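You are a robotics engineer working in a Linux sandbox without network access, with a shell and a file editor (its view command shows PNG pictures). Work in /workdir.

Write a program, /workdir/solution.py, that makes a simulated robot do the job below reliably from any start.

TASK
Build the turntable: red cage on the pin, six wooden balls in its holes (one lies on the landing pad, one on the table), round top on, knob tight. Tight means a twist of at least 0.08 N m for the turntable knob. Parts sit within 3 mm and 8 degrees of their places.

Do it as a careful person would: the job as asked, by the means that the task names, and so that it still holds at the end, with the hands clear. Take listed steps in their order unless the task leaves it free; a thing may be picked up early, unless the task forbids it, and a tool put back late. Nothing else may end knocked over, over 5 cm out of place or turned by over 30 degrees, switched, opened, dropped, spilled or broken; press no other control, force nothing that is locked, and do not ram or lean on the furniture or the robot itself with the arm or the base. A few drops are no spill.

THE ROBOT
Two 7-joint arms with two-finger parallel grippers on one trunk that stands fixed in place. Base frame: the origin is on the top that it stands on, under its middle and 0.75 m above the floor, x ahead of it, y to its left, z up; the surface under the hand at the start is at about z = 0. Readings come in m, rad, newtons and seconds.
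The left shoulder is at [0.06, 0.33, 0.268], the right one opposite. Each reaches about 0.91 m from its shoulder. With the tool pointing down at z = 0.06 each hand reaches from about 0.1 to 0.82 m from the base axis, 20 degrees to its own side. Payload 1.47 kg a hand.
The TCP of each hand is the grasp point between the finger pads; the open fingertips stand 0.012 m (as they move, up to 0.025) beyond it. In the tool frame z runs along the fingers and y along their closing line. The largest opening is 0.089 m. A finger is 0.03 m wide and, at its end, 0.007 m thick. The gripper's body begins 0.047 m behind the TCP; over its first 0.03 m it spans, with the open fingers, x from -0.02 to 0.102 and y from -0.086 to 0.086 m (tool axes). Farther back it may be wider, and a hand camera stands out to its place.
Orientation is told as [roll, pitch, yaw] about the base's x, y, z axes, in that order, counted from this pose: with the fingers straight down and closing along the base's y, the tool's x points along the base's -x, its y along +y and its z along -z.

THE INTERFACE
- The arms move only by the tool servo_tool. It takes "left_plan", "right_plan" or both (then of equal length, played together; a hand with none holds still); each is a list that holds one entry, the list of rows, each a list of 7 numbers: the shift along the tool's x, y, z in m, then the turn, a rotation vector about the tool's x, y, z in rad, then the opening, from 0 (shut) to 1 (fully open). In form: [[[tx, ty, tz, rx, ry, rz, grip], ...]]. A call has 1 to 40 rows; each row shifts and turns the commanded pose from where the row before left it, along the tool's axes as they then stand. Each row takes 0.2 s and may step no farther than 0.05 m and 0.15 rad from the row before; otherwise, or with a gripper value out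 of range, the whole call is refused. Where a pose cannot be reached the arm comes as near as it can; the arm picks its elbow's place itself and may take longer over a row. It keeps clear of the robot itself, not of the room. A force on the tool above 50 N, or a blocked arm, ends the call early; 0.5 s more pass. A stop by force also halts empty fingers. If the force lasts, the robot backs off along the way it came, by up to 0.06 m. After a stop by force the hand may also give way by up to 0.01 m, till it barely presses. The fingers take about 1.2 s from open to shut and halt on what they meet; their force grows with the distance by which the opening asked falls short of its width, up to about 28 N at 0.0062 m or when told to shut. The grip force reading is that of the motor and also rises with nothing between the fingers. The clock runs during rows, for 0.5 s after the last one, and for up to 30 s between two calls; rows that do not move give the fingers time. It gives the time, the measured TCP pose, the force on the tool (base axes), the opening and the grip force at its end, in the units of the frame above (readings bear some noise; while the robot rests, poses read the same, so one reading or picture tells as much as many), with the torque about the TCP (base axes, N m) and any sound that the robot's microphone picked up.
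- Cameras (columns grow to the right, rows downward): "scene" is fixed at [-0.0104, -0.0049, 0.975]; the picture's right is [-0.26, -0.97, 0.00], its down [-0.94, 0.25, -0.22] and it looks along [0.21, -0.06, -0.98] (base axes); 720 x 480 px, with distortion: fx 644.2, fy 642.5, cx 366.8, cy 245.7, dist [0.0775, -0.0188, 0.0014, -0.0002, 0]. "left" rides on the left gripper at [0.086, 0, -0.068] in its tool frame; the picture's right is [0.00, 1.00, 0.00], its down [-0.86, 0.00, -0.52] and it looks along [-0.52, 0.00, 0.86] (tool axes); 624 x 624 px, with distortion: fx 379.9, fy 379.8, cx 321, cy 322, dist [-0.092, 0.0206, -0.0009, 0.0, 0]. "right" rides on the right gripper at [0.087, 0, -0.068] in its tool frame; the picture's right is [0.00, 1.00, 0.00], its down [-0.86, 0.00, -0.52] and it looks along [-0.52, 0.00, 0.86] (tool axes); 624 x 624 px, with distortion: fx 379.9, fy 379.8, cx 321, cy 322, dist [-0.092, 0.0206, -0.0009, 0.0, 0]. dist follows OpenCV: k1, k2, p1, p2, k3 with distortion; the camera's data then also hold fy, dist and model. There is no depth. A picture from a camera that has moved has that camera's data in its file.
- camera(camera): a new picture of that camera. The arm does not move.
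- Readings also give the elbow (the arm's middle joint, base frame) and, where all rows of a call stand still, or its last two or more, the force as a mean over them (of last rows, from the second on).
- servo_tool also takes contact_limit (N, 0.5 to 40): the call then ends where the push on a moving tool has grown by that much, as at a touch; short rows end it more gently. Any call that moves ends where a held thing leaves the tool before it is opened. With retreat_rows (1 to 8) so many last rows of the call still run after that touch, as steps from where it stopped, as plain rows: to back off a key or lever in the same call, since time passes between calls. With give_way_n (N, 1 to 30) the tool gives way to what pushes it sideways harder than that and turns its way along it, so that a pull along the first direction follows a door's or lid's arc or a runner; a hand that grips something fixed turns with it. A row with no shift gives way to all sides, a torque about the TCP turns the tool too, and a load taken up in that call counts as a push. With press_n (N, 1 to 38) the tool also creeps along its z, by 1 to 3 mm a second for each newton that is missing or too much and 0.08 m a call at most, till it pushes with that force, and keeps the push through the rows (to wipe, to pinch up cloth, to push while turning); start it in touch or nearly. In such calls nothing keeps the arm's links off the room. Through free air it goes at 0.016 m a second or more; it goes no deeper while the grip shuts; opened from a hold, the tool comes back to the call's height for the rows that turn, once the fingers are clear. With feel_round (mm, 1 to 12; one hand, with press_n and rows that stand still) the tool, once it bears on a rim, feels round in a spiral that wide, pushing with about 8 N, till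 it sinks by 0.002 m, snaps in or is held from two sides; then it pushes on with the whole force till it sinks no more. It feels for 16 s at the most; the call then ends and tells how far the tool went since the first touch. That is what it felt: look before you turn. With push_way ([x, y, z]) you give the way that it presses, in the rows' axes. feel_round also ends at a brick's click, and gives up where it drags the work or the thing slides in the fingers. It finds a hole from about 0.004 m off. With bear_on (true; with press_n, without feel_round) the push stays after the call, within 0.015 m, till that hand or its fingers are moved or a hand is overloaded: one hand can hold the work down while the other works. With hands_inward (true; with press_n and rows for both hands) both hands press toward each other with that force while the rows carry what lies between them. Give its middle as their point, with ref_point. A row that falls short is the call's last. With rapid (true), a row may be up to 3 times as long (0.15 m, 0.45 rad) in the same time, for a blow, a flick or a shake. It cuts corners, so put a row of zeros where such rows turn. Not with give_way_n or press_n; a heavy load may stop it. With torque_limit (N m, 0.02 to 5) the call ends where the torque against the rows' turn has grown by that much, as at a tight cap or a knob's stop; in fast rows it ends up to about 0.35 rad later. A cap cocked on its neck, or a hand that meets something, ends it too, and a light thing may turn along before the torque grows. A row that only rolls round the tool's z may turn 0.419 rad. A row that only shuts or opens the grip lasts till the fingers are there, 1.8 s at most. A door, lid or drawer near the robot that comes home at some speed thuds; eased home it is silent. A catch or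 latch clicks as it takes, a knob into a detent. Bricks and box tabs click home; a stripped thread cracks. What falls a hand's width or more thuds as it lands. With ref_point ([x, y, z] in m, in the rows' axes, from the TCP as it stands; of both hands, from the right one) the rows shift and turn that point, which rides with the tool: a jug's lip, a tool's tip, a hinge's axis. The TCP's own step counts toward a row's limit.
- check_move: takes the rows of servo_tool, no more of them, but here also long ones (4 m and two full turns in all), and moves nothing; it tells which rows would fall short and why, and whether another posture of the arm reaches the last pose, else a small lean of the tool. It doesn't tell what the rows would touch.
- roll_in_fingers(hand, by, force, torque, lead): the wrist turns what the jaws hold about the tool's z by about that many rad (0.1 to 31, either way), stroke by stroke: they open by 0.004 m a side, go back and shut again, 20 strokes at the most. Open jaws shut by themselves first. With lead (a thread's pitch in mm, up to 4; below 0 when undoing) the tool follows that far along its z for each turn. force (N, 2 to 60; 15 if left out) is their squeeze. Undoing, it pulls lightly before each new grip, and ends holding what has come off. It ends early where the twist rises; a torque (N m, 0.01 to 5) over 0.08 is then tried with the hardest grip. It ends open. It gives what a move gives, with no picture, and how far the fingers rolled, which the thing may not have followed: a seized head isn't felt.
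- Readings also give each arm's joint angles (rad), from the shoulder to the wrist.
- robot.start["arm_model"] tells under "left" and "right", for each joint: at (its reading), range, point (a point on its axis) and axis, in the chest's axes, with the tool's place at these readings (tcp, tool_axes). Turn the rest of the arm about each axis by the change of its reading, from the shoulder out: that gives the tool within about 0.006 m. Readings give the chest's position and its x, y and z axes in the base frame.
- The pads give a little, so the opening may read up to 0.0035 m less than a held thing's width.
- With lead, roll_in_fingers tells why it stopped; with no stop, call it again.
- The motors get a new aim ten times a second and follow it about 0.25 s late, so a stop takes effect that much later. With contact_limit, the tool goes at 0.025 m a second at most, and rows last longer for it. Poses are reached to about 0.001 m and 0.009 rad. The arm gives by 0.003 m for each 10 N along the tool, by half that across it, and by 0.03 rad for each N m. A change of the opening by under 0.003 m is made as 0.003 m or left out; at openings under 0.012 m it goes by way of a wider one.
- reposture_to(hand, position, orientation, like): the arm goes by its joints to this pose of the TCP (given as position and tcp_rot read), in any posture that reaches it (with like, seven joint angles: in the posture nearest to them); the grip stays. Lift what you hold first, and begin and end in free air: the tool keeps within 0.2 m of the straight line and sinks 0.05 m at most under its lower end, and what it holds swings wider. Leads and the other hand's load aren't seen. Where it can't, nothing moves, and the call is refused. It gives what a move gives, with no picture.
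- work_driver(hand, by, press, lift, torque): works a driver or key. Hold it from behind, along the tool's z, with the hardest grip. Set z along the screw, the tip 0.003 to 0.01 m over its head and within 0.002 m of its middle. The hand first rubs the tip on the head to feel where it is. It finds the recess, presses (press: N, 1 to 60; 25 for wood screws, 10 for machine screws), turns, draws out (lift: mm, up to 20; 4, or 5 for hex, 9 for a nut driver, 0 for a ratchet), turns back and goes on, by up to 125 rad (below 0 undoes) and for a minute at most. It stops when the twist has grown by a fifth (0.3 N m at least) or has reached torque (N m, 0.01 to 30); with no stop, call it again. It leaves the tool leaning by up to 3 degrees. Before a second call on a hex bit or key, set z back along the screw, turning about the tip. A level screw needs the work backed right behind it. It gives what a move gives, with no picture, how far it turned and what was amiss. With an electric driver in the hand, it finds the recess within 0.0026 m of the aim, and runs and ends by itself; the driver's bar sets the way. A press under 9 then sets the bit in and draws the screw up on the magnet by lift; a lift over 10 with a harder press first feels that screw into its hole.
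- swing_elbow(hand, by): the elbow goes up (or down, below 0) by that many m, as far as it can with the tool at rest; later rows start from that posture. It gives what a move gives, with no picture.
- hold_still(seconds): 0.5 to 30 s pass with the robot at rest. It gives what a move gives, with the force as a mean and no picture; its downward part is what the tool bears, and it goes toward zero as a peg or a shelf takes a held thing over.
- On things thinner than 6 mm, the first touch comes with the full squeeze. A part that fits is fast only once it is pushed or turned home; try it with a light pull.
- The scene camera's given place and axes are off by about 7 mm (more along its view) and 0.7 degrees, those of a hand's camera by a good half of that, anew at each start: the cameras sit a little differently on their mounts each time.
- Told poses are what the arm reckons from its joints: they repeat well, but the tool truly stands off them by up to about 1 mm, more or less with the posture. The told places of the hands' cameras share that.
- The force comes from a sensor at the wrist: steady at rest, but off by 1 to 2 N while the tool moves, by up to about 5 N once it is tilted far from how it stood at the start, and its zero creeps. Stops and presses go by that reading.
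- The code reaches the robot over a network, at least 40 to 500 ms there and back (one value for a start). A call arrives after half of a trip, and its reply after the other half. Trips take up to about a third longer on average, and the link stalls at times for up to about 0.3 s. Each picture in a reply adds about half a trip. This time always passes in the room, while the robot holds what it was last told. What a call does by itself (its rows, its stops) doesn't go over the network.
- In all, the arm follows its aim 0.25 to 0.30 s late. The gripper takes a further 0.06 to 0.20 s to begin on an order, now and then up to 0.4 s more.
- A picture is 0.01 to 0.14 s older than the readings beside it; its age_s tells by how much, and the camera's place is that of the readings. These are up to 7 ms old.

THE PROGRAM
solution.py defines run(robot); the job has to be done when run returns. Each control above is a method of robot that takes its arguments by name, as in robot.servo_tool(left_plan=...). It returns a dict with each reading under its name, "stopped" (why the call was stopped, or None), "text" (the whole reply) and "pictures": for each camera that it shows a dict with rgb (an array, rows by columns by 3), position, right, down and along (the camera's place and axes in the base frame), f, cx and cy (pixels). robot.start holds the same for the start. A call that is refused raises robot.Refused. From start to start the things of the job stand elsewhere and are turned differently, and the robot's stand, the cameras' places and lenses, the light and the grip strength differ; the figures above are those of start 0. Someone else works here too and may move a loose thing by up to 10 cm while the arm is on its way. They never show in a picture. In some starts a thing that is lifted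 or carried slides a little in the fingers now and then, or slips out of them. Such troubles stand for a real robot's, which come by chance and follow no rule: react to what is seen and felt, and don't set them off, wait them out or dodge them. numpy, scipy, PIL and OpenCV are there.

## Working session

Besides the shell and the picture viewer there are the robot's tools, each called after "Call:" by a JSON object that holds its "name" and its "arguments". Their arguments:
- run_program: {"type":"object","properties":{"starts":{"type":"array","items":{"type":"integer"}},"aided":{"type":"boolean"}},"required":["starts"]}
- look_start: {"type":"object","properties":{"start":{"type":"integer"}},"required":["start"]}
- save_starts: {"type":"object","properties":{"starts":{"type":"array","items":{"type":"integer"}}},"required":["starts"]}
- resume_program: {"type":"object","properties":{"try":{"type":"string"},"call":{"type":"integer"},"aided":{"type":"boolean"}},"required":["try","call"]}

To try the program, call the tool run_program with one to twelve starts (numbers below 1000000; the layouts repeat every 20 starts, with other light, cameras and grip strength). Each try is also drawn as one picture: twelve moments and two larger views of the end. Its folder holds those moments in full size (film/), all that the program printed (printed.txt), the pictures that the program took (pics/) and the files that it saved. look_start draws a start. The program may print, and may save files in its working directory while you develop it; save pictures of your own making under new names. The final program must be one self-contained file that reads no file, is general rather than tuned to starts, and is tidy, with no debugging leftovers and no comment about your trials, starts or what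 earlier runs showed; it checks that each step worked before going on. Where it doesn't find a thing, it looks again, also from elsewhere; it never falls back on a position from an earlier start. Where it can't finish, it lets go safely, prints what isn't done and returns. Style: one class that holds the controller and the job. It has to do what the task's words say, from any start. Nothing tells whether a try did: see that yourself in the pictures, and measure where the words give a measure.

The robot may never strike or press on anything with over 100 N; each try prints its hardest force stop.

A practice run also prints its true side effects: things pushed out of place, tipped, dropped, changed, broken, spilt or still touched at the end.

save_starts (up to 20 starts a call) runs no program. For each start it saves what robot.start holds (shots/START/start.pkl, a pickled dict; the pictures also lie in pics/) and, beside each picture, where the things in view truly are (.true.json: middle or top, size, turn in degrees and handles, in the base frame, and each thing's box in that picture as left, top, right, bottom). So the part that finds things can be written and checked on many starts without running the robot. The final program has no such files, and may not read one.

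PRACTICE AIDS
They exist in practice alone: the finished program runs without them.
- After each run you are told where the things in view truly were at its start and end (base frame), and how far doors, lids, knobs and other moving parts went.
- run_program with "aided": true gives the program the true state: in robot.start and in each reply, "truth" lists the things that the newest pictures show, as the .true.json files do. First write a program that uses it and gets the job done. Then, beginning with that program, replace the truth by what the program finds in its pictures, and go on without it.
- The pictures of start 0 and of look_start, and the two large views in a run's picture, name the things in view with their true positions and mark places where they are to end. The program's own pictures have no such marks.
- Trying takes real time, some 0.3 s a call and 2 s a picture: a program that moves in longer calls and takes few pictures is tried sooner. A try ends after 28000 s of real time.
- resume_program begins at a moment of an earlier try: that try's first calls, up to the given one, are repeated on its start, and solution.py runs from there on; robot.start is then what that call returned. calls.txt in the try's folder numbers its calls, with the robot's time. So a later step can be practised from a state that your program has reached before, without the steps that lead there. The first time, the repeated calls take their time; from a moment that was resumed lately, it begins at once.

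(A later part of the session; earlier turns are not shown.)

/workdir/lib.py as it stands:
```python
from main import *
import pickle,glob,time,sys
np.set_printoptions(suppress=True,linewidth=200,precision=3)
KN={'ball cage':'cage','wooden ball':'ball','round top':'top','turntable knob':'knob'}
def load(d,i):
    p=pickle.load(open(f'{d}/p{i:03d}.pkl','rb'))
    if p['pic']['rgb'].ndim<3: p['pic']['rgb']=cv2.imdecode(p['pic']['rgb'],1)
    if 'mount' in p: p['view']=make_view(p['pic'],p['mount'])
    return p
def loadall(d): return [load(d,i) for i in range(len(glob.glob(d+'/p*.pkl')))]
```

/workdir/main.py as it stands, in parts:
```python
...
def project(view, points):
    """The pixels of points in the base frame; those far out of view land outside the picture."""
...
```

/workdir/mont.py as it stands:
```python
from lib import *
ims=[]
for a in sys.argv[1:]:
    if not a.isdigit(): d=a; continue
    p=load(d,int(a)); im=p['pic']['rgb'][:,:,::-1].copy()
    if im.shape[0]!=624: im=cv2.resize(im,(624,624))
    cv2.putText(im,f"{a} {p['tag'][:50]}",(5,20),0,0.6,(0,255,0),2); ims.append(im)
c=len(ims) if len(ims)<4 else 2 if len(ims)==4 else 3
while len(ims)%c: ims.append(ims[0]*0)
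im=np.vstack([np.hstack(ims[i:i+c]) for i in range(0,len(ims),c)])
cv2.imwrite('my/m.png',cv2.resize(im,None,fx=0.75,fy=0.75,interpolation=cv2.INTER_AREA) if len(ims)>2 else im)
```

```bash
cd /workdir && grep -n "STOP" runs/014_start0/log.txt | sed "s/'//g; s/  */ /g" | cut -c1-330 | head -20; grep -c . runs/014_start0/log.txt; tail -2 runs/014_start*/log.txt | cut -c1-200
```

```text
1064:#845 t=1350.9 r [0.2821, 0.1538, 0.3018] [-0.065, 0.372, -2.152] F [0.7, -0.7, -0.7] Tz 0.0 w 0.0888 0.1 j7 -0.04 [look, spot, sightings] STOP stopped in row 8 (right hand): the force on the tool passed its limit at 58 N (the readings are from after the stop) (hand on the {stops so far: 1, the hardest at 58 N}
1108:#881 t=1438.6 r [0.2691, -0.4791, 0.2948] [0.028, 0.194, -1.094] F [-0.3, 0.4, -0.8] Tz 0.02 w 0.0888 0.1 j7 -1.489 [look, spot, sightings] STOP stopped in row 6 (right hand): the force on the tool passed its limit at 63 N (the readings are from after the stop) (hand on the {stops so far: 2, the hardest at 63 N}
1133:#907 t=1446.7 r [0.2276, -0.4804, 0.2676] [0.005, 0.25, -1.208] F [0.0, 0.0, -0.4] Tz 0.02 w 0.0888 0.0 j7 -1.26 [look, spot, sightings] STOP stopped in row 6 (right hand): the force on the tool passed its limit at 50 N (the readings are from after the stop); the commande {the left wrist leant on something, up to 29 N: , st
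1188:#960 t=1535.6 r [0.5183, -0.276, 0.2916] [0.001, 0.215, -0.267] F [0.1, -2.0, -0.5] Tz 0.0 w 0.0888 0.0 j7 -2.787 [look, spot, sightings] STOP stopped in row 8 (left hand): the arm was blocked (arm near the other arm); the commanded pose is now the measured one {stops so far: 4, the hardest at 63 N}
1202:#966 t=1545.8 r [0.4593, -0.4397, 0.3033] [0.002, 0.225, -0.686] F [0.4, 0.4, -2.4] Tz 0.04 w 0.0888 0.1 j7 -2.782 [look, spot, sightings] STOP stopped in row 3 (left hand): the arm was blocked (arm near the other arm); the commanded pose is now the measured one {stops so far: 5, the hardest at 63 N}
1204:#969 t=1554.2 r [0.4757, -0.5018, 0.2791] [-0.005, 0.213, 1.351] F [0.0, 0.0, -0.5] Tz 0.02 w 0.0888 0.2 j7 1.56 [look, spot, sightings] STOP stopped in row 36 (left hand): the arm was blocked (arm near the other arm); the commanded pose is now the measured one {stops so far: 6, the hardest at 63 N}
1210:#975 t=1561.0 r [0.4593, -0.3776, 0.2794] [0.0, 0.22, 0.338] F [-0.1, -1.2, -1.3] Tz -0.01 w 0.0888 0.0 j7 2.726 [look, spot, sightings] STOP stopped in row 3 (left hand): the arm was blocked (arm near the other arm); the commanded pose is now the measured one {stops so far: 7, the hardest at 63 N}
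1224:#988 t=1597.1 r [0.4761, -0.4835, 0.2962] [0.0, 0.22, 1.039] F [-0.4, 0.2, -0.7] Tz 0.03 w 0.0888 0.1 j7 1.902 [look, spot, sightings] STOP stopped in row 40 (left hand): the arm was blocked (arm near the other arm); the commanded pose is now the measured one {stops so far: 8, the hardest at 63 N}
1235:#997 t=1601.8 r [0.5181, -0.4342, 0.2902] [0.004, 0.222, 1.354] F [-0.3, 0.9, -0.2] Tz 0.02 w 0.0888 0.0 j7 1.73 [look, spot, sightings] STOP stopped in row 6 (left hand): the arm was blocked (arm near the other arm); the commanded pose is now the measured one {stops so far: 9, the hardest at 63 N}
1332:#1091 t=1686.4 r [0.2663, -0.7006, 0.3057] [0.01, 0.224, 0.007] F [-0.5, 0.2, -0.7] Tz 0.03 w 0.0888 0.0 j7 2.25 [look, spot, sightings] STOP stopped in row 6 (left hand): the arm was blocked (arm near the other arm); the commanded pose is now the measured one {stops so far: 10, the hardest at 63 N}
1515tail: option used in invalid context -- 2
```

```bash
cd /workdir && sed -n '1,1070p' runs/014_start0/log.txt | grep -n "SEATED" | tail -2 | cut -c1-150; awk 'NR>560 && NR<1070' runs/014_start0/log.txt | grep -v "CHECKFAIL\| pic " | grep "SPOT\|SEEN\|PLAN\|GRASP\|SEATED" | sed "s/  */ /g" | cut -c1-150 | head -70
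```

```text
463:   SEATED cage True [ 0.2603 -0.1908  0.0391] [5.2733]
739:   SEATED cage True [ 0.2603 -0.1908  0.0391] []
 SPOT ball [ 0.4251 -0.0398 0.0178] 0.32 pics 120 121
 SEEN ball 0.32 [ 0.4695 -0.0412 0.0206 0. 0. 0. ] 0.26 err [193.5 117.8 -27.4] tilt 60
 SEEN ball 0.32 [ 0.4258 -0.039 0.0215 0. 0. 0. ] 0.23 err [149.8 120. -26.5] tilt 60
 SEEN ball 0.32 [ 0.467 -0.1104 0.02 0. 0. 0. ] 0.21 err [172. 78.6 -28. ] tilt 79
 SEEN ball 0.32 [ 0.4121 -0.0826 0.0168 0. 0. 0. ] 0.21 err [136.1 76.4 -31.2] tilt 60
 SEEN ball 0.32 [ 0.4752 -0.0953 0.0217 0. 0. 0. ] 0.20 err [180.2 93.7 -26.3] tilt 79
 SPOT ball [0.1203 0.0092 0.016 ] 0.38 pics 122 123
 SEEN ball 0.38 [ 0.2767 -0.1592 0.0475 0. 0. 0. ] 0.63 err [ 0.7 -0.2 -0.5] tilt 60
 SEEN ball 0.38 [ 0.2416 -0.161 0.0481 0. 0. 0. ] 0.63 err [ 0.6 -0. 0.1] tilt 82
 SEEN ball 0.38 [ 0.2249 -0.1921 0.0472 0. 0. 0. ] 0.59 err [ 0.9 -1.1 -0.8] tilt 152
 SEEN ball 0.38 [ 0.2437 -0.2217 0.0472 0. 0. 0. ] 0.32 err [ 0.7 -0.7 -0.8] tilt 114
 SEEN ball 0.38 [ 0.2871 -0.2291 0.0276 0. 0. 0. ] 0.28 err [ -7.9 -40.1 -20.4] tilt 79
 SEEN ball 0.38 [ 0.2131 -0.0431 0.0138 0. 0. 0. ] 0.27 err [ 1.1 -1.1 -0.2] tilt 101
 SEEN ball 0.38 [ 0.4156 -0.0994 0.0209 0. 0. 0. ] 0.22 err [120.6 89.6 -27.1] tilt 79
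 SPOT ball [ 0.2871 -0.2291 0.0276] 0.32 pics 124 125
 SEEN ball 0.32 [ 0.2763 -0.1589 0.0485 0. 0. 0. ] 0.80 err [0.3 0.1 0.5] tilt 60
 SEEN ball 0.32 [ 0.2245 -0.1917 0.0489 0. 0. 0. ] 0.70 err [ 0.5 -0.7 0.9] tilt 152
 SEEN ball 0.32 [ 0.2955 -0.1898 0.0487 0. 0. 0. ] 0.67 err [ 0.5 -0.8 0.7] tilt 79
 SEEN ball 0.32 [ 0.2433 -0.2212 0.0484 0. 0. 0. ] 0.65 err [ 0.3 -0.2 0.4] tilt 114
 SEEN ball 0.32 [ 0.2416 -0.1611 0.0487 0. 0. 0. ] 0.63 err [ 0.6 -0.1 0.7] tilt 82
 SPOT ball [ 0.2131 -0.0431 0.0138] 0.32 pics 126 127
 SEEN ball 0.32 [ 0.2127 -0.0428 0.0171 0. 0. 0. ] 0.31 err [ 0.7 -0.8 3.1] tilt 101
 SPOT ball [ 0.4156 -0.0994 0.0209] 0.32 pics 128 129
 SEEN ball 0.32 [ 0.4689 -0.0415 0.0211 0. 0. 0. ] 0.27 err [192.9 117.5 -26.9] tilt 60
 SEEN ball 0.32 [ 0.4258 -0.0389 0.0195 0. 0. 0. ] 0.24 err [149.8 120.1 -28.5] tilt 60
 SPOT ball [0.2203 0.2592 0.016 ] 0.38 pics 130 131
 SPOT ball [ 0.3303 -0.3108 0.016 ] 0.38 pics 132 133
 SEEN ball 0.38 [ 0.2772 -0.2203 0.046 0. 0. 0. ] 0.76 err [34.2 0.7 -2. ] tilt 114
 SEEN ball 0.38 [ 0.275 -0.158 0.0463 0. 0. 0. ] 0.76 err [-1. 1. -1.7] tilt 60
 SEEN ball 0.38 [ 0.2941 -0.189 0.0464 0. 0. 0. ] 0.68 err [-0.9 0. -1.6] tilt 79
 SEEN ball 0.38 [ 0.2231 -0.191 0.0469 0. 0. 0. ] 0.67 err [-0.9 0. -1.1] tilt 152
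 SEEN ball 0.38 [ 0.2419 -0.2206 0.0468 0. 0. 0. ] 0.59 err [-1.1 0.4 -1.2] tilt 114
 SEEN ball 0.38 [ 0.2403 -0.1604 0.0466 0. 0. 0. ] 0.58 err [-0.7 0.6 -1.4] tilt 82
 SEEN ball 0.38 [ 0.4723 -0.4625 -0.0197 0. 0. 0. ] 0.23 err [ 177.3 -273.5 -67.7] tilt 79
 SEEN ball 0.38 [ 0.4363 -0.4599 -0.0021 0. 0. 0. ] 0.23 err [ 141.3 -270.9 -50.1] tilt 79
 SEEN ball 0.38 [ 0.6123 -0.6293 -0.0141 0. 0. 0. ] 0.21 err [ 317.3 -440.3 -62.1] tilt 79
 SPOT ball [ 0.5303 -0.3108 0.016 ] 0.38 pics 134 135
 SEEN ball 0.38 [ 0.4398 -0.4271 0.0208 0. 0. 0. ] 0.23 err [ 144.8 -238.1 -27.2] tilt 79
 SPOT ball [ 0.4398 -0.4271 0.0208] 0.32 pics 136 137
 SEEN ball 0.32 [ 0.5217 -0.4797 0.0047 0. 0. 0. ] 0.29 err [ 226.7 -290.7 -43.3] tilt 79
 SEEN ball 0.32 [ 0.5197 -0.5186 0.0088 0. 0. 0. ] 0.23 err [ 224.7 -329.6 -39.2] tilt 79
 SEEN ball 0.32 [ 0.4386 -0.4771 -0.0059 0. 0. 0. ] 0.21 err [ 143.6 -288.1 -53.9] tilt 79
 SPOT ball [ 0.1203 -0.3108 0.016 ] 0.38 pics 136 137
 SPOT ball [ 0.2903 -0.6108 0.016 ] 0.38 pics 138 139
 SEEN ball 0.38 [ 0.4802 -0.3631 -0.0142 0. 0. 0. ] 0.24 err [ 185.2 -174.1 -62.2] tilt 79
 SEEN ball 0.38 [ 0.6061 -0.4949 0.0045 0. 0. 0. ] 0.24 err [ 311.1 -305.9 -43.5] tilt 79
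 SEEN ball 0.38 [ 0.5063 -0.5276 0.0258 0. 0. 0. ] 0.23 err [ 211.3 -338.6 -22.2] tilt 79
 SEEN ball 0.38 [ 0.5029 -0.4091 0.0159 0. 0. 0. ] 0.21 err [ 207.9 -220.1 -32.1] tilt 79
 SPOT ball [ 0.6061 -0.4949 0.0045] 0.32 pics 140 141
 SEEN ball 0.32 [ 0.54 -0.5596 0.0006 0. 0. 0. ] 0.27 err [ 245. -370.6 -47.4] tilt 79
 SPOT ball [ 0.5063 -0.5276 0.0258] 0.32 pics 142 143
 SEEN ball 0.32 [ 0.4677 -0.4219 0.017 0. 0. 0. ] 0.23 err [ 172.7 -232.9 -31. ] tilt 79
 SPOT ball [ 0.5029 -0.4091 0.0159] 0.32 pics 144 145
 SPOT ball [ 0.2703 -0.0508 0.016 ] 0.38 pics 146 147
 SEEN ball 0.38 [ 0.2763 -0.1588 0.0489 0. 0. 0. ] 0.78 err [0.3 0.2 0.9] tilt 60
 SEEN ball 0.38 [ 0.2785 -0.2201 0.048 0. 0. 0. ] 0.73 err [-16.5 -31.1 -0. ] tilt 79
 SEEN ball 0.38 [ 0.2417 -0.1611 0.0485 0. 0. 0. ] 0.64 err [ 0.7 -0.1 0.5] tilt 82
 SEEN ball 0.38 [ 0.2955 -0.1898 0.0477 0. 0. 0. ] 0.55 err [ 0.5 -0.8 -0.3] tilt 79
 SEEN ball 0.38 [ 0.2245 -0.1915 0.0481 0. 0. 0. ] 0.52 err [ 0.5 -0.5 0.1] tilt 152
 SEEN ball 0.38 [ 0.2434 -0.2212 0.0483 0. 0. 0. ] 0.40 err [ 0.4 -0.2 0.3] tilt 114
 SEEN ball 0.38 [ 0.4903 -0.2432 0.0082 0. 0. 0. ] 0.32 err [195.3 -54.2 -39.8] tilt 79
 SEEN ball 0.38 [ 0.4253 -0.0395 0.0236 0. 0. 0. ] 0.27 err [149.3 119.5 -24.4] tilt 60
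 SEEN ball 0.38 [ 0.2127 -0.0427 0.0175 0. 0. 0. ] 0.27 err [ 0.7 -0.7 3.5] tilt 101
 SEEN ball 0.38 [ 0.4691 -0.0412 0.0222 0. 0. 0. ] 0.27 err [193.1 117.8 -25.8] tilt 60
 SEEN ball 0.38 [ 0.4539 -0.1051 0.0329 0. 0. 0. ] 0.26 err [158.9 83.9 -15.1] tilt 79
 SEEN ball 0.38 [ 0.4715 -0.0932 0.0251 0. 0. 0. ] 0.23 err [176.5 95.8 -22.9] tilt 79
 SEEN ball 0.38 [ 0.4222 -0.2449 0.0068 0. 0. 0. ] 0.20 err [127.2 -55.9 -41.2] tilt 79
 SPOT ball [ 0.4903 -0.2432 0.0082] 0.32 pics 148 149
 SPOT ball [ 0.4253 -0.0395 0.0236] 0.32 pics 150 151
 SEEN ball 0.32 [ 0.4689 -0.0413 0.022 0. 0. 0. ] 0.25 err [192.9 117.7 -26. ] tilt 60
```

```bash
cd /workdir && for s in 0 17 19; do echo == $s; grep CHECKFAIL runs/014_start$s/log.txt | sed 's/^#[0-9]* //; s/[0-9.]\+/N/g' | cut -c1-230 | sort | uniq -c | sort -rn | head -8; done; ls runs/014_start0 | grep -v pkl
```

```text
== 0
     74 CHECKFAIL choose<look<spot<sightings<fetch<mount_disc right hand would fall short: row N, N (row N: the arm would meet the other arm; short by N m and N rad; no clear posture reaches the last pose from here; it does with the tool 
     25 CHECKFAIL choose<plan_grasp<fetch<mount_disc left hand would fall short: row N, N (row N: the arm would meet the other arm; short by N m and N rad; no clear posture reaches the last pose from here; it does with the tool turned by 
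     24 CHECKFAIL choose<look<spot<sightings<fetch<mount_disc right hand would fall short: row N, N, N, N (row N: the arm would meet the other arm; short by N m and N rad; no clear posture reaches the last pose from here; it does with the
     23 CHECKFAIL choose<look<spot<sightings<fetch<mount_disc right hand would fall short: row N, N, N (row N: the arm would meet the other arm; short by N m and N rad; no clear posture reaches the last pose from here; it does with the to
     15 CHECKFAIL choose<look<spot<sightings<fetch<mount_disc right hand would fall short: row N, N, N (row N: the arm would meet the other arm; short by N m and N rad; no clear posture reaches the last pose from here)
     14 CHECKFAIL choose<plan_grasp<fetch<mount_disc left hand would fall short: row N, N, N (row N: the arm would meet the other arm; short by N m and N rad; no clear posture reaches the last pose from here; it does with the tool turned 
     10 CHECKFAIL choose<look<spot<sightings<fetch<mount_disc right hand would fall short: row N, N (row N: the arm would meet the other arm; short by N m and N rad; no clear posture reaches the last pose from here)
      9 CHECKFAIL choose<plan_grasp<fetch<mount_disc left hand would fall short: row N, N, N (row N: the arm would meet the other arm; short by N m and N rad; no clear posture reaches the last pose from here)
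== 17
     20 CHECKFAIL choose<look<spot<seated<load_balls left hand would fall short: row N, N (row N: the arm would meet the other arm; short by N m and N rad; no clear posture reaches the last pose from here; it does with the tool turned by 
     12 CHECKFAIL choose<look<spot<sightings<fetch<fasten_knob left hand would fall short: row N, N, N, N, N, N, N, N (row N: the arm would meet the robot's body; short by N m and N rad; another posture of the arm reaches the last pose)
      9 CHECKFAIL choose<look<spot<sightings<fetch<fasten_knob left hand would fall short: row N, N, N, N, N, N (row N: the arm would meet the robot's body; short by N m and N rad; another posture of the arm reaches the last pose)
      9 CHECKFAIL choose<look<spot<sightings<fetch<fasten_knob left hand would fall short: row N, N, N (row N: the arm would meet the robot's body; short by N m and N rad; another posture of the arm reaches the last pose)
      8 CHECKFAIL choose<look<spot<sightings<fetch<fasten_knob left hand would fall short: row N, N, N, N (row N: the arm would meet the robot's body; short by N m and N rad; another posture of the arm reaches the last pose)
      6 CHECKFAIL choose<look<spot<sightings<fetch<fasten_knob left hand would fall short: row N, N, N, N, N (row N: the arm would meet the robot's body; short by N m and N rad; another posture of the arm reaches the last pose)
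      5 CHECKFAIL choose<look<spot<sightings<fetch<fasten_knob left hand would fall short: row N, N, N, N (row N: the arm would meet the robot's body; short by N m and N rad; no clear posture reaches the last pose from here; it does with 
      4 CHECKFAIL choose<look<spot<sightings<fetch<fasten_knob left hand would fall short: row N, N, N, N, N, N, N, N, N (row N: the arm would meet the robot's body; short by N m and N rad; another posture of the arm reaches the last pose
== 19
     15 CHECKFAIL choose<look<spot<sightings<fetch<load_balls left hand would fall short: row N, N (row N: the arm would meet the other arm; short by N m and N rad; no clear posture reaches the last pose from here)
      6 CHECKFAIL choose<look<spot<sightings<fetch<load_balls left hand would fall short: row N, N, N, N, N (row N: the arm would meet the robot's body; short by N m and N rad; another posture of the arm reaches the last pose)
      6 CHECKFAIL choose<look<spot<sightings<fetch<load_balls left hand would fall short: row N, N, N (row N: the arm would meet the robot's body; short by N m and N rad; another posture of the arm reaches the last pose)
      4 CHECKFAIL choose<look<spot<sightings<fetch<load_balls left hand would fall short: row N, N, N, N, N, N, N, N, N, N, N, N, N, N, N, N, N, N, N, N, N, N, N, N (row N: the arm would meet the robot's body; short by N m and N rad; anot
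      4 CHECKFAIL choose<look<spot<sightings<fetch<load_balls left hand would fall short: row N, N, N, N, N, N, N, N, N, N, N, N, N, N, N, N, N, N, N, N, N, N (row N: the arm would meet the robot's body; short by N m and N rad; another po
      3 CHECKFAIL choose<look<spot<sightings<fetch<load_balls left hand would fall short: row N, N, N, N, N, N, N, N, N (row N: the arm would meet the other arm; short by N m and N rad; no clear posture reaches the last pose from here)
      2 CHECKFAIL choose<look<spot<sightings<fetch<load_balls left hand would fall short: row N, N, N, N, N, N, N, N, N, N, N, N, N, N, N, N, N, N, N, N, N, N, N, N, N (row N: the arm would meet the robot's body; short by N m and N rad; a
      2 CHECKFAIL choose<look<spot<sightings<fetch<load_balls left hand would fall short: row N, N, N, N, N, N, N, N, N, N, N, N, N, N, N, N, N, N, N, N, N, N, N (row N: the arm would meet the robot's body; short by N m and N rad; another
calls.txt
film
film.png
log.txt
pics
printed.txt
solution.py
```

```bash
cd /workdir && python3 mont.py runs/014_start0 126 127 && python3 -c "
from lib import *
ims=[]
for i in (126,127):
    p=load('runs/014_start0',i); v=p['view']; u=project(v,np.array([0.212,-0.042,0.014])).astype(int)
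    ims.append(cv2.resize(p['pic']['rgb'][u[1]-30:u[1]+30,u[0]-30:u[0]+30,::-1],(624,624),interpolation=cv2.INTER_CUBIC))
m=cv2.imread('my/m.png'); cv2.imwrite('my/m.png',cv2.resize(np.vstack([m,np.hstack(ims)]),None,fx=0.8,fy=0.8))
"
```

```text
(no output)
```

View /workdir/my/m.png

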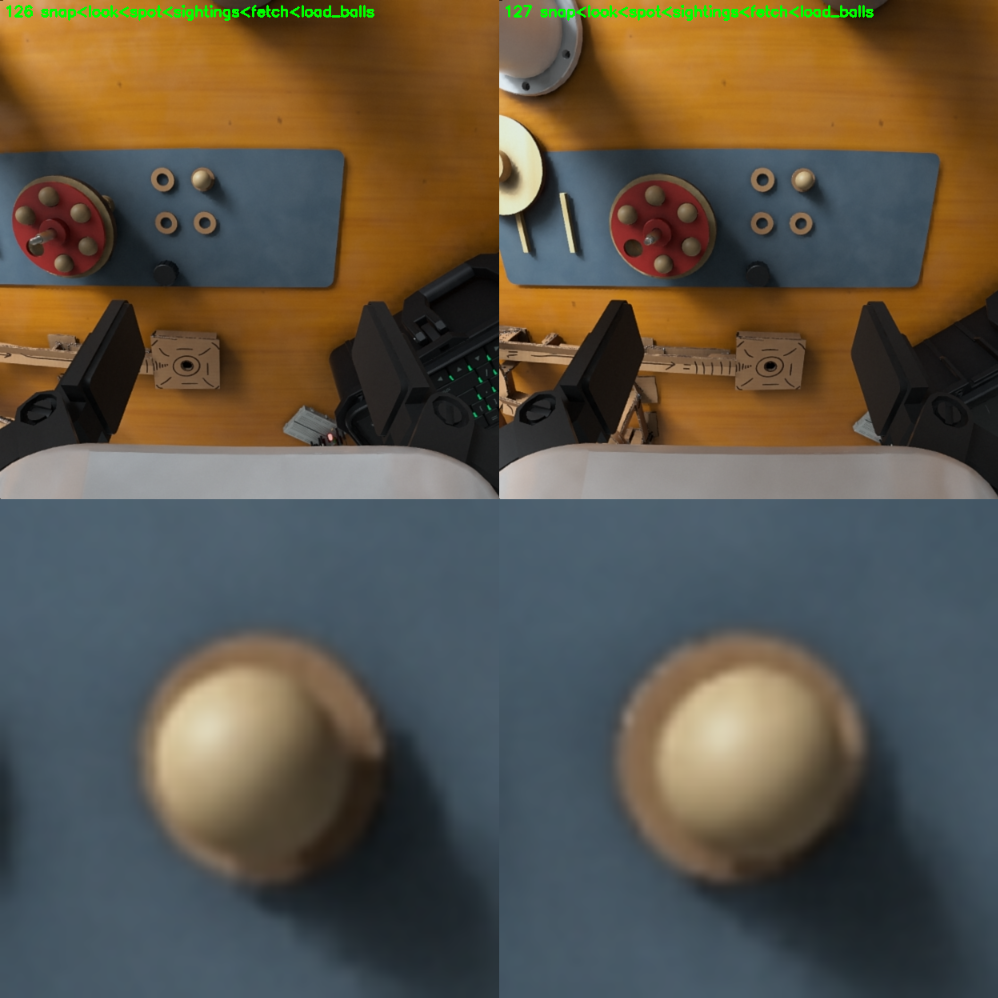

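```bash
cd /workdir && awk 'NR>739 && NR<1110' runs/014_start0/log.txt | grep "SPOT\|SEEN\|PLAN\|GRASP\|SEATED\|STOP" | sed "s/  */ /g" | cut -c1-130 | head -24; sed -n '1058,1064p;1104,1108p' runs/014_start0/log.txt | cut -c1-200; grep -A3 "^845\|^ *845" runs/014_start0/calls.txt | cut -c1-600 | head
```

```text
 SPOT top [ 0.3294 -0.3099 0.014 ] 0.38 pics 158 159
 SEEN top 0.38 [ 0.1933 -0.3793 0.012 -0.1086 -0.0201 0. ] 0.99 err [-0.1 -0.4 -0. ] tilt 7
 SEEN top 0.38 [ 0.5203 -0.3643 0.0612 0.5001 0.0103 0. ] 0.27 err [328.6 14.7 48.9] tilt 7
 SEEN top 0.38 [ 0.4249 -0.4494 0.0585 0.4625 0.451 0. ] 0.25 err [233.1 -69.2 46. ] tilt 7
 SEEN top 0.38 [ 0.5415 -0.3905 0.0312 0.3511 0.0908 0. ] 0.22 err [349.5 -11.2 19. ] tilt 7
 SEEN top 0.38 [ 0.5456 -0.4968 0.0205 0.3251 -0.5104 0. ] 0.20 err [ 353.4 -119.1 8.1] tilt 7
 SEEN top 0.38 [ 0.6177 -0.4102 0.0285 0.2058 -0.0594 0. ] 0.20 err [425.3 -31.4 16.4] tilt 7
 SPOT top [ 0.1933 -0.3793 0.012 ] 0.32 pics 160 161
 SEEN top 0.32 [ 0.1928 -0.3793 0.0122 -0.1064 -0.0217 0. ] 0.95 err [-0.5 -0.4 0.2] tilt 7
 SEEN top 0.32 [ 0.0822 -0.3335 0.0319 1.0065 -0.1519 0. ] 0.23 err [-108.7 45.2 19. ] tilt 7
 PLAN right top None
 PLAN left top None
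 SPOT top [ 0.5203 -0.3643 0.0612] 0.32 pics 162 163
 SEEN top 0.32 [ 0.4278 -0.4443 0.0651 0.0695 -0.1152 0. ] 0.26 err [235. -65.6 53. ] tilt 7
 SEEN top 0.32 [ 0.5792 -0.2655 0.0815 0.4042 -0.0168 0. ] 0.24 err [387.3 113.5 69.3] tilt 7
 SEEN top 0.32 [ 0.6357 -0.3442 0.0814 0.393 -0.0376 0. ] 0.22 err [443.8 34.6 69.2] tilt 7
 SEEN top 0.32 [ 0.5078 -0.2874 0.0785 0.4342 -0.2427 0. ] 0.21 err [315.9 91. 66.2] tilt 7
 SPOT top [ 0.4249 -0.4494 0.0585] 0.32 pics 164 165
 SEEN top 0.32 [ 0.4293 -0.4409 0.0811 -0.0148 0.2949 0. ] 0.36 err [236.3 -61.1 69. ] tilt 7
 PLAN right top cost 3.32 yaw 0.35 lean 0.00
 GRASP top False
 SPOT top [ 0.4293 -0.4409 0.0811] 0.32 pics 167 168
 SEEN top 0.32 [ 0.4238 -0.4452 0.0797 -0.4762 0.0423 0. ] 0.25 err [229.6 -66.1 67.4] tilt 7
 SPOT top [ 0.5415 -0.3905 0.0312] 0.32 pics 169 170
#838 CHECKFAIL choose<look<spot<sightings<fetch<mount_disc right hand would fall short: row 5, 6, 7, 8 (row 5: the arm would meet the other arm; short by 0.001 m and 0.087 rad; no clear posture reache
#839 CHECKFAIL choose<look<spot<sightings<fetch<mount_disc right hand would fall short: row 7, 8, 9, 10 (row 7: the arm would meet the other arm; short by 0.0 m and 0.401 rad; no clear posture reaches
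#840 CHECKFAIL choose<look<spot<sightings<fetch<mount_disc right hand would fall short: row 9, 10 (row 9: the arm would meet the other arm; short by 0.055 m and 0.0 rad; no clear posture reaches the l
#841 CHECKFAIL choose<look<spot<sightings<fetch<mount_disc right hand would fall short: row 6, 7 (row 6: the arm would meet the other arm; short by 0.002 m and 0.122 rad; no clear posture reaches the 
#842 CHECKFAIL choose<look<spot<sightings<fetch<mount_disc right hand would fall short: row 8, 9 (row 8: the arm would meet the other arm; short by 0.013 m and 0.0 rad; no clear posture reaches the la
#843 CHECKFAIL choose<look<spot<sightings<fetch<mount_disc right hand would fall short: row 8, 9 (row 8: the arm would meet the other arm; short by 0.016 m and 0.0 rad; no clear posture reaches the la
#845 t=1350.9 r [0.2821, 0.1538, 0.3018] [-0.065, 0.372, -2.152] F [0.7, -0.7, -0.7] Tz 0.0 w 0.0888 0.1 j7 -0.04 ['look', 'spot', 'sightings']  STOP stopped in row 8 (right hand): the force on the to
#876 CHECKFAIL choose<look<spot<sightings<fetch<mount_disc right hand would fall short: row 15, 16, 17, 18, 19, 20, 21, 22, 23, 24, 25, 26, 27, 28 (row 15: the arm would meet the other arm; short by 0
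#877 CHECKFAIL choose<look<spot<sightings<fetch<mount_disc right hand would fall short: row 3, 4 (row 3: the arm would meet the other arm; short by 0.014 m and 0.052 rad; no clear posture reaches the 
#878 CHECKFAIL choose<look<spot<sightings<fetch<mount_disc right hand would fall short: row 5, 6 (row 5: the arm would meet the other arm; short by 0.01 m and 0.0 rad; no clear posture reaches the las
#879 CHECKFAIL choose<look<spot<sightings<fetch<mount_disc right hand would fall short: row 5, 6 (row 5: the arm would meet the other arm; short by 0.007 m and 0.0 rad; no clear posture reaches the la
#881 t=1438.6 r [0.2691, -0.4791, 0.2948] [0.028, 0.194, -1.094] F [-0.3, 0.4, -0.8] Tz 0.02 w 0.0888 0.1 j7 -1.489 ['look', 'spot', 'sightings']  STOP stopped in row 6 (right hand): the force on the 
845 1350.9 s servo_tool
846 1351.3 s camera
847 1353.4 s check_move
848 1357.8 s servo_tool
```

```bash
cd /workdir && for s in 17 19; do echo == $s; grep "SPOT\|PLAN\|GRASP\|SEATED" runs/014_start$s/log.txt | sed "s/  */ /g; s/pics //" | cut -c1-60 | awk '/SPOT/{printf "%s%s ", substr($2,1,1), $(NF); next} {print}' ; done
```

```text
== 17
s1 c11 c13  PLAN left cage cost 3.25 yaw 0.00 lean 0.00
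 GRASP cage True
c17  SEATED cage True [ 0.2088 -0.1907 0.0394] [-0.3165 0.7307 1
c19  SEATED cage True [ 0.2087 -0.1907 0.0394] [-0.3167 0.7305 1
b21 b23  PLAN left ball cost 0.14 yaw 0.00 lean 0.07
 GRASP ball True
c27  SEATED cage True [ 0.2087 -0.1907 0.0394] [0.729 1.7762 2.8
b29  PLAN left ball cost 0.03 yaw 0.00 lean 0.00
 GRASP ball True
c33  SEATED cage True [ 0.2087 -0.1907 0.0394] [0.7286 1.7758 3.
b35 b37 b39 b41  PLAN left ball cost 0.27 yaw 0.70 lean 0.00
 GRASP ball True
c45  SEATED cage True [ 0.2087 -0.1907 0.0394] [1.7742 3.8686 4.
b47 b49 b51 b53 b55 b57 b59 b61 b63  PLAN left ball cost 3.19 yaw 0.00 lean 0.00
 GRASP ball True
c67  SEATED cage True [ 0.2087 -0.1907 0.0394] [3.8688 4.916 ]
b69 b71 b73 b75 b77  PLAN left ball cost 0.12 yaw 0.00 lean 0.00
 GRASP ball True
c81  SEATED cage True [ 0.2087 -0.1907 0.0394] [3.8674]
b83 b85 b87 b89 b91 b93 b95 b97 b99 b101 b103 b105 b107 b109 b111 b113 b115 b117 b119 b121 b123 b125 b127 b129 b131 b133 b135 b137 b139 b141 b141 b143 b145 b147 b149 b151 b153 b155 b157 b159 b161 b163 b165 b167 b169 b171 b171 b173 b175 b177 b179 b181 b183 b185 b187 b189 b191  PLAN left ball cost 0.08 yaw -0.17 lean 0.00
 GRASP ball True
c195  SEATED cage True [ 0.2087 -0.1907 0.0394] []
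t197 t199  PLAN right top cost 4.05 yaw 0.35 lean 0.35
 GRASP top True
t203  SEATED top True [ 0.2087 -0.1907 0.0394] 
k205 k207  PLAN left knob cost 0.06 yaw 0.00 lean 0.00
 GRASP knob True
k211 k213 k215 k215 k216 k218  PLAN left knob cost 3.19 yaw 0.00 lean 0.00
 GRASP knob True
k222  SEATED knob True [ 0.211 -0.191 0.0394] 
== 19
s1 c11 c13  PLAN left cage cost 3.25 yaw 0.00 lean 0.00
 GRASP cage True
c17  SEATED cage True [ 0.2111 -0.2407 0.0387] [-0.4784 0.5688 1
c19  SEATED cage True [ 0.2112 -0.2408 0.0387] [-0.4785 0.5687 1
b21 b23  PLAN left ball cost 3.19 yaw 0.00 lean 0.00
 GRASP ball True
c27  SEATED cage True [ 0.2112 -0.2408 0.0387] [0.5689 1.6161 2.
b29  PLAN left ball cost 0.00 yaw 0.00 lean 0.00
 GRASP ball True
c33  SEATED cage True [ 0.2112 -0.2408 0.0387] [0.5689 1.6161 3.
b35 b37 b39 b41 b43  PLAN left ball cost 0.12 yaw 0.00 lean 0.00
 GRASP ball True
c47  SEATED cage True [ 0.2112 -0.2408 0.0387] [1.6167 3.7111 4.
b49 b51 b53 b55 b57 b59 b61 b63  PLAN left ball cost 0.06 yaw 0.00 lean 0.00
 GRASP ball True
c67  SEATED cage True [ 0.2112 -0.2408 0.0387] [3.7093 4.7565]
b69 b71 b73 b75 b77 b79 b81 b83 b85 b87 b89 b91 b93 b95 b97 b99 b101 b103 b105 b107  PLAN left ball cost 0.00 yaw 0.00 lean 0.00
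 GRASP ball True
c111  SEATED cage True [ 0.2113 -0.2409 0.0387] [3.711]
b113 b115 b117 b119 b121 b123 b125 b127 b129 b131 b133 b135 b137 b139 b141 b143 b145 b147 b149 b151 b153 b153 b155 b157 b159 b159 b161 b163 b165 b167 b169 b171 b173 b175 b177 b179 b181 b183 b185 b187 b189 b191 b193 b195 b195 b197 b199 b201 b203 b203 b205 b207 b209 b211 b213 b215 b217 b219  PLAN right ball cost 3.05 yaw 0.17 lean 0.00
 GRASP ball False
b222  PLAN right ball cost 3.43 yaw 5.24 lean 0.00
 GRASP ball False
b225 b227 b229 b231 b233 b235 b236 b238 
```

```bash
cd /workdir && n=$(grep -n "GRASP knob" runs/014_start17/log.txt | head -1 | cut -d: -f1); awk -v n=$n 'NR>=n-3 && NR<n+90' runs/014_start17/log.txt | grep -v "CHECKFAIL\| pic " | sed "s/'//g; s/  */ /g" | cut -c1-260 | head -30; grep -c LOST runs/014*/log.txt
```

```text
#763 t=1216.8 l [0.261, -0.0649, 0.0339] [-0.002, 0.0, 0.005] F [-0.1, 1.1, -2.1] Tz 0.0 w 0.0414 0.0 j7 -2.082 [grasp, fetch, fasten_knob] {contact_limit: 4} 
#764 t=1218.4 l [0.2609, -0.0647, 0.0338] [-0.002, 0.0, 0.005] F [-0.1, 0.9, -2.1] Tz 0.0 w 0.0281 25.2 j7 -2.082 [grip, grasp, fetch] 
 GRASP knob True
#766 t=1226.6 l [0.2103, -0.1913, 0.1282] [0.002, 0.0, -2.443] F [-0.5, 0.8, -1.9] Tz 0.0 w 0.0281 25.4 j7 1.868 [carry, lower_on_pin, fasten_knob] 
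 TRUTH turntable knob [0.212, -0.19, 0.107] 130.0 0
 HELD knob slid [0. 0. 0.] [-0. 0.] err [-1.7 -1.3 0.4] tilt 0
#768 t=1228.4 l [0.2102, -0.1906, 0.122] [0.002, 0.0, -2.443] F [-0.1, 0.8, -2.0] Tz -0.01 w 0.0281 25.0 j7 1.864 [lower_on_pin, fasten_knob] 
#769 t=1230.2 l [0.2103, -0.1911, 0.1164] [0.002, 0.0, -2.443] F [0.3, 0.7, -1.2] Tz 0.0 w 0.0281 24.9 j7 1.861 [lower_on_pin, fasten_knob] {contact_limit: 4} STOP stopped in row 5 (left hand): the force on the tool changed by as much as was asked; the command
#770 t=1247.6 l [0.2062, -0.1853, 0.1118] [-0.009, -0.005, -2.45] F [-2.5, -1.6, 3.7] Tz -0.01 w 0.0281 24.8 j7 1.859 [lower_on_pin, fasten_knob] {press_n: 5, feel_round: 4} {the left tool went since the first touch: [-0.0043, 0.006, -0.0047]}
#771 t=1248.8 l [0.2063, -0.1854, 0.1118] [-0.009, -0.005, -2.45] F [-3.6, -0.9, 5.6] Tz 0.01 w 0.0281 24.6 j7 1.859 [lower_on_pin, fasten_knob] {contact_limit: 4} 
#772 t=1256.8 l [0.2086, -0.1889, 0.1103] [0.002, 0.012, -0.47] F [-2.1, 1.8, 3.5] Tz 0.02 w 0.0281 24.4 j7 -2.187 [run_down, fasten_knob] {press_n: 3, torque_limit: 0.1} 
#773 t=1258.6 l [0.2085, -0.1889, 0.1102] [0.004, 0.012, -0.47] F [-0.5, 1.2, -2.0] Tz 0.0 w 0.0422 0.1 j7 -2.187 [grip, run_down, fasten_knob] 
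#774 t=1266.3 l [0.21, -0.1876, 0.1079] [-0.014, 0.0, -2.501] F [-0.2, 0.5, -2.3] Tz 0.0 w 0.0422 0.0 j7 1.84 [run_down, fasten_knob] 
#775 t=1268.3 l [0.2097, -0.1876, 0.1082] [-0.023, 0.0, -2.503] F [-2.0, 2.5, -1.5] Tz 0.01 w 0.0281 12.1 j7 1.838 [grip, run_down, fasten_knob] 
#776 t=1276.3 l [0.2075, -0.1916, 0.1075] [0.009, 0.019, -0.471] F [-2.9, 3.5, 2.6] Tz 0.01 w 0.0281 12.1 j7 -2.14 [run_down, fasten_knob] {press_n: 3, torque_limit: 0.1} 
#777 t=1278.1 l [0.2075, -0.1915, 0.1075] [0.009, 0.019, -0.471] F [0.0, 0.7, -2.1] Tz 0.0 w 0.0422 0.0 j7 -2.14 [grip, run_down, fasten_knob] 
#778 t=1285.9 l [0.2086, -0.1912, 0.1048] [-0.012, 0.002, -2.503] F [0.2, 0.8, -2.1] Tz 0.0 w 0.0422 0.1 j7 1.883 [run_down, fasten_knob] 
#779 t=1288.0 l [0.2087, -0.1912, 0.1052] [-0.014, -0.002, -2.505] F [-1.9, 0.9, -1.5] Tz 0.0 w 0.0281 11.8 j7 1.878 [grip, run_down, fasten_knob] 
#780 t=1296.0 l [0.2092, -0.1913, 0.1034] [0.012, 0.016, -0.464] F [-1.7, 2.7, 2.5] Tz 0.02 w 0.0278 10.9 j7 -2.086 [run_down, fasten_knob] {press_n: 3, torque_limit: 0.1} 
#781 t=1297.8 l [0.2092, -0.1912, 0.1033] [0.012, 0.016, -0.464] F [-0.3, 1.1, -2.0] Tz 0.0 w 0.0422 0.0 j7 -2.086 [grip, run_down, fasten_knob] 
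#782 t=1305.6 l [0.2089, -0.191, 0.1012] [-0.014, 0.0, -2.501] F [0.0, 0.9, -2.2] Tz 0.0 w 0.0422 0.1 j7 1.904 [run_down, fasten_knob] 
#783 t=1307.6 l [0.2087, -0.1908, 0.1017] [-0.018, -0.002, -2.503] F [-2.5, 1.3, -1.8] Tz 0.0 w 0.0278 9.8 j7 1.899 [grip, run_down, fasten_knob] 
#784 t=1316.0 l [0.2086, -0.1908, 0.101] [0.016, 0.017, -0.464] F [-2.1, 4.0, 3.8] Tz 0.02 w 0.0274 9.1 j7 -2.049 [run_down, fasten_knob] {press_n: 3, torque_limit: 0.1} 
#785 t=1317.8 l [0.2086, -0.1906, 0.1009] [0.016, 0.018, -0.462] F [-0.2, 0.8, -1.8] Tz 0.0 w 0.0422 0.0 j7 -2.051 [grip, run_down, fasten_knob] 
#786 t=1325.6 l [0.209, -0.1908, 0.099] [0.009, -0.005, -2.503] F [0.0, 1.0, -2.3] Tz 0.0 w 0.0422 0.0 j7 1.934 [run_down, fasten_knob] 
#787 t=1327.5 l [0.208, -0.1908, 0.1012] [-0.002, -0.005, -2.505] F [-1.8, 4.7, 2.8] Tz 0.01 w 0.0281 12.2 j7 1.93 [grip, run_down, fasten_knob] 
#788 t=1335.5 l [0.2081, -0.19, 0.1005] [-0.003, 0.003, -0.47] F [-1.7, 3.9, 1.3] Tz 0.02 w 0.0278 11.4 j7 -2.019 [run_down, fasten_knob] {press_n: 3, torque_limit: 0.1} 
#789 t=1337.3 l [0.208, -0.1897, 0.1004] [-0.002, 0.004, -0.471] F [-0.2, 1.0, -1.9] Tz 0.0 w 0.0422 0.0 j7 -2.018 [grip, run_down, fasten_knob] 
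#790 t=1345.1 l [0.2092, -0.1914, 0.0991] [0.005, 0.0, -2.501] F [-0.1, 1.0, -2.3] Tz 0.0 w 0.0422 0.0 j7 1.96 [run_down, fasten_knob] 
#791 t=1347.0 l [0.2079, -0.1901, 0.1007] [-0.001, -0.003, -2.505] F [-2.0, 4.5, 2.1] Tz 0.0 w 0.0281 12.1 j7 1.951 [grip, run_down, fasten_knob] 
runs/014_start0/log.txt:0
runs/014_start17/log.txt:0
runs/014_start19/log.txt:0
```

```bash
cd /workdir && n=$(grep -n "^#791 " runs/014_start17/log.txt | head -1 | cut -d: -f1); awk -v n=$n 'NR>n' runs/014_start17/log.txt | grep -v "CHECKFAIL\| pic " | grep -v "w 0.042" | sed "s/'//g; s/  */ /g; s/, fasten_knob//; s/j7 [-0-9.]* //" | cut -c1-190 | awk 'NR%3==0 || /STOP|SEEN|TRUTH|SEATED|tighten/' | head -75
```

```text
#796 t=1375.0 l [0.2082, -0.19, 0.1001] [-0.002, -0.002, -0.464] F [-1.7, 5.1, 3.0] Tz 0.02 w 0.0278 11.5 [run_down] {press_n: 3, torque_limit: 0.1} 
#803 t=1405.8 l [0.2084, -0.1904, 0.0984] [0.005, 0.0, -2.494] F [-1.6, 2.5, -0.5] Tz 0.0 w 0.0352 23.6 [grip, run_down] 
#807 t=1417.6 l [0.3146, 0.0747, 0.302] [-0.01, 0.22, 0.003] F [0.3, 1.0, -2.1] Tz 0.03 w 0.0888 0.0 [look, spot, sightings] 
 TRUTH ball cage [0.211, -0.192, 0.057] 43.0 0
 TRUTH wooden ball [0.178, -0.182, 0.057] -10.0 145
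 TRUTH wooden ball [0.219, -0.226, 0.057] 91.0 112
 TRUTH wooden ball [0.245, -0.203, 0.057] 144.0 51
 TRUTH wooden ball [0.237, -0.168, 0.057] 134.0 57
 TRUTH wooden ball [0.185, -0.216, 0.057] 7.0 144
 TRUTH wooden ball [0.204, -0.158, 0.057] -154.0 163
 TRUTH round top [0.21, -0.192, 0.076] -41.0 0
 TRUTH turntable knob [0.211, -0.193, 0.094] -30.0 0
#813 t=1426.3 l [0.5148, 0.0765, 0.3055] [-0.012, 0.222, 0.003] F [-0.3, 0.9, -2.1] Tz 0.02 w 0.0888 0.0 [look, spot, sightings] 
 SPOT knob [0.4787 0.0093 0.012 ] 0.38 pics 212 213
#824 t=1442.4 l [0.1343, -0.0463, 0.3998] [0.002, 0.22, 0.525] F [-0.1, 0.7, -2.0] Tz 0.01 w 0.0888 0.1 [raise_elbow, look, spot] {hand: left, position: [0.13411132918505828, -0.046146943718
 SEEN knob 0.38 [-0.1139 0.016 0.044 0. 0. 0. ] 0.25 err [-324.9 209. -50. ] tilt 0
 SEEN knob 0.38 [-0.1297 -0.0296 0.0288 0. 0. 0. ] 0.22 err [-340.7 163.4 -65.2] tilt 0
 SEEN knob 0.38 [ 0.2295 -0.2077 0.0437 0. 0. 0. ] 0.21 err [ 18.5 -14.7 -50.3] tilt 0
#901 t=1466.4 l [-0.1324, -0.0983, 0.2625] [0.0, 0.225, -0.7] F [0.1, 1.1, -1.8] Tz 0.03 w 0.0888 0.1 [look, spot, sightings] 
#905 t=1474.4 l [0.2718, -0.1529, 0.2777] [0.0, 0.222, 0.002] F [-0.2, 0.7, -2.1] Tz 0.01 w 0.0888 0.0 [raise_elbow, look, spot] {hand: left, position: [0.27152273446738207, -0.1532911198552
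 SEEN knob 0.32 [ 0.2104 -0.195 0.0853 0. 0. 0. ] 0.39 err [-0.6 -2. -8.7] tilt 0
#912 t=1486.7 l [0.2107, -0.1952, 0.1466] [0.002, 0.004, 0.002] F [-0.3, 0.8, -1.5] Tz 0.0 w 0.0414 0.0 [grasp, fetch] {contact_limit: 4} 
 GRASP knob True
 TRUTH ball cage [0.21, -0.19, 0.077] -97.0 0
 TRUTH wooden ball [0.241, -0.176, 0.077] -145.0 140
 TRUTH wooden ball [0.182, -0.17, 0.077] -68.0 111
 TRUTH wooden ball [0.177, -0.204, 0.077] 3.0 55
 TRUTH wooden ball [0.206, -0.226, 0.077] -8.0 58
 TRUTH wooden ball [0.214, -0.156, 0.077] -133.0 136
 TRUTH wooden ball [0.237, -0.211, 0.077] 67.0 169
 TRUTH round top [0.21, -0.19, 0.096] -178.0 0
 TRUTH turntable knob [0.21, -0.19, 0.114] -171.0 0
#919 t=1501.6 l [0.206, -0.1924, 0.1148] [-0.002, 0.0, -2.445] F [-0.3, 0.2, -4.0] Tz 0.0 w 0.0278 24.8 [lower_on_pin] 
#920 t=1503.3 l [0.2064, -0.1922, 0.1099] [-0.002, 0.0, -2.445] F [-0.2, 0.9, -3.5] Tz 0.0 w 0.0278 24.8 [lower_on_pin] {contact_limit: 4} STOP stopped in row 5 (left hand): the force on the
#921 t=1513.4 l [0.2019, -0.1942, 0.0998] [-0.005, 0.003, -2.445] F [-0.4, 0.9, -3.3] Tz 0.0 w 0.0278 25.2 [lower_on_pin] {press_n: 5, feel_round: 4} STOP stopped in row 5 (left hand): it sa
#922 t=1514.8 l [0.2021, -0.1944, 0.1026] [-0.005, 0.003, -2.445] F [-0.1, 0.9, -3.7] Tz 0.0 w 0.0278 24.7 [lower_on_pin] {contact_limit: 4} 
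#923 t=1522.5 l [0.2115, -0.1931, 0.0996] [0.0, 0.0, -0.206] F [-1.1, 1.1, -2.3] Tz -0.02 w 0.0278 24.9 [run_down] {press_n: 3, torque_limit: 0.1} STOP stopped in row 34 (left hand): the tor
#925 t=1531.2 l [0.2096, -0.1915, 0.1079] [-0.002, 0.0, -2.499] F [0.0, 0.8, -2.1] Tz 0.0 w 0.0414 0.1 [run_down] 
#926 t=1532.8 l [0.2098, -0.1919, 0.1083] [0.0, 0.0, -2.499] F [1.1, 0.3, -0.7] Tz 0.0 w 0.0278 24.8 [grip, tighten, run_down] 
#927 t=1534.0 l [0.2091, -0.1913, 0.1083] [0.002, -0.002, -2.523] F [-0.9, -0.8, 0.7] Tz 0.02 w 0.0278 24.5 [tighten, run_down] 
#928 t=1535.2 l [0.2088, -0.1912, 0.1081] [-0.005, -0.003, -2.552] F [-2.2, 0.7, 1.5] Tz 0.06 w 0.0278 24.9 [tighten, run_down] 
#929 t=1536.4 l [0.2093, -0.191, 0.1081] [-0.007, 0.002, -2.567] F [-2.3, 0.8, -0.7] Tz 0.06 w 0.0278 24.7 [tighten, run_down] 
#930 t=1537.5 l [0.2093, -0.1912, 0.108] [-0.005, 0.003, -2.601] F [-0.6, 2.0, -1.6] Tz -0.02 w 0.0278 24.8 [tighten, run_down] 
#931 t=1538.7 l [0.2093, -0.1911, 0.1082] [-0.003, -0.001, -2.62] F [-1.6, 1.1, -1.4] Tz 0.04 w 0.0278 24.7 [tighten, run_down] 
#932 t=1539.9 l [0.2096, -0.1911, 0.1079] [-0.005, 0.003, -2.648] F [-0.5, 1.0, -1.2] Tz 0.02 w 0.0278 24.7 [tighten, run_down] 
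#933 t=1541.0 l [0.2092, -0.1906, 0.108] [-0.003, 0.0, -2.674] F [-1.4, 1.5, -0.6] Tz 0.07 w 0.0278 25.6 [tighten, run_down] 
#934 t=1542.2 l [0.2093, -0.1912, 0.1079] [-0.005, -0.002, -2.697] F [-1.1, 1.9, -1.1] Tz 0.06 w 0.0278 24.4 [tighten, run_down] 
#935 t=1543.4 l [0.2092, -0.1915, 0.108] [-0.002, 0.004, -2.723] F [-0.5, 0.3, -1.8] Tz 0.01 w 0.0278 24.4 [tighten, run_down] 
#936 t=1544.6 l [0.2092, -0.1914, 0.1079] [-0.005, 0.002, -2.742] F [-2.0, 0.8, -0.5] Tz 0.06 w 0.0278 24.5 [tighten, run_down] 
#937 t=1545.8 l [0.2093, -0.1908, 0.1079] [-0.005, 0.0, -2.774] F [-1.3, 1.8, -1.0] Tz 0.06 w 0.0278 25.0 [tighten, run_down] 
#938 t=1546.9 l [0.2092, -0.1909, 0.108] [0.0, -0.002, -2.794] F [-0.5, 0.8, -1.5] Tz 0.0 w 0.0278 25.2 [tighten, run_down] 
#939 t=1548.1 l [0.2094, -0.1915, 0.1079] [-0.005, 0.0, -2.822] F [-1.3, 1.5, -1.3] Tz 0.05 w 0.0278 24.7 [tighten, run_down] 
#940 t=1549.3 l [0.2094, -0.1912, 0.1079] [-0.008, -0.002, -2.85] F [-1.0, 2.0, -2.1] Tz 0.04 w 0.0278 24.8 [tighten, run_down] 
#945 t=1571.1 l [0.2094, -0.1913, 0.1] [0.0, 0.0, -2.499] F [-0.5, 1.9, 0.7] Tz 0.01 w 0.0278 9.8 [grip, run_down] 
#946 t=1572.4 l [0.209, -0.1913, 0.0997] [0.0, 0.002, -2.522] F [0.1, 0.8, -1.5] Tz -0.01 w 0.0281 12.6 [run_down] {press_n: 3, torque_limit: 0.1} STOP stopped in row 3 (left hand): the torq
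#949 t=1576.7 l [0.2089, -0.1914, 0.1] [0.0, 0.002, -2.506] F [-0.6, 1.4, -0.9] Tz -0.01 w 0.0281 25.4 [grip, tighten, run_down] 
#950 t=1577.9 l [0.2091, -0.1913, 0.1] [0.001, 0.002, -2.522] F [0.3, 1.3, -1.7] Tz 0.06 w 0.0281 24.8 [tighten, run_down] 
#951 t=1579.1 l [0.2091, -0.1913, 0.1] [0.002, 0.002, -2.552] F [0.2, 1.0, -1.7] Tz 0.05 w 0.0281 25.1 [tighten, run_down] 
#952 t=1580.3 l [0.2092, -0.1913, 0.1001] [0.002, 0.002, -2.578] F [0.0, 0.8, -1.7] Tz 0.05 w 0.0281 24.7 [tighten, run_down] 
#953 t=1581.5 l [0.2092, -0.1912, 0.1001] [0.002, 0.002, -2.602] F [0.3, 1.2, -1.9] Tz 0.04 w 0.0281 24.9 [tighten, run_down] 
#954 t=1582.6 l [0.209, -0.1914, 0.1001] [0.002, 0.002, -2.623] F [-0.6, 0.6, -2.1] Tz 0.16 w 0.0281 25.2 [tighten, run_down] 
#955 t=1583.8 l [0.2091, -0.1913, 0.1001] [0.002, 0.001, -2.639] F [-0.2, 1.3, -2.0] Tz 0.34 w 0.0281 25.0 [tighten, run_down] 
#956 t=1585.0 l [0.2089, -0.1913, 0.1] [0.002, 0.002, -2.653] F [0.0, 0.9, -1.8] Tz 0.0 w 0.0337 0.0 [grip, release] 
 TRUTH ball cage [0.212, -0.19, 0.047] 63.0 0
 TRUTH wooden ball [0.178, -0.192, 0.047] -60.0 91
 TRUTH wooden ball [0.232, -0.22, 0.047] 173.0 58
 TRUTH wooden ball [0.248, -0.189, 0.047] -166.0 83
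 TRUTH wooden ball [0.229, -0.159, 0.047] 137.0 78
 TRUTH wooden ball [0.196, -0.221, 0.047] 59.0 102
 TRUTH wooden ball [0.194, -0.161, 0.047] -16.0 58
 TRUTH round top [0.212, -0.19, 0.066] -150.0 0
 TRUTH turntable knob [0.212, -0.19, 0.084] -85.0 0
#962 t=1598.1 l [0.1809, -0.2133, 0.2096] [0.0, -0.298, -0.594] F [0.1, 1.2, -2.2] Tz -0.04 w 0.0888 0.0 [look, spot, seated] 
 SEEN knob 0.2 [ 0.2115 -0.1911 0.084 0. 0. 0. ] 0.60 err [-0.5 -1.1 0. ] tilt 0
 SEATED knob True [ 0.211 -0.191 0.0394] 
```

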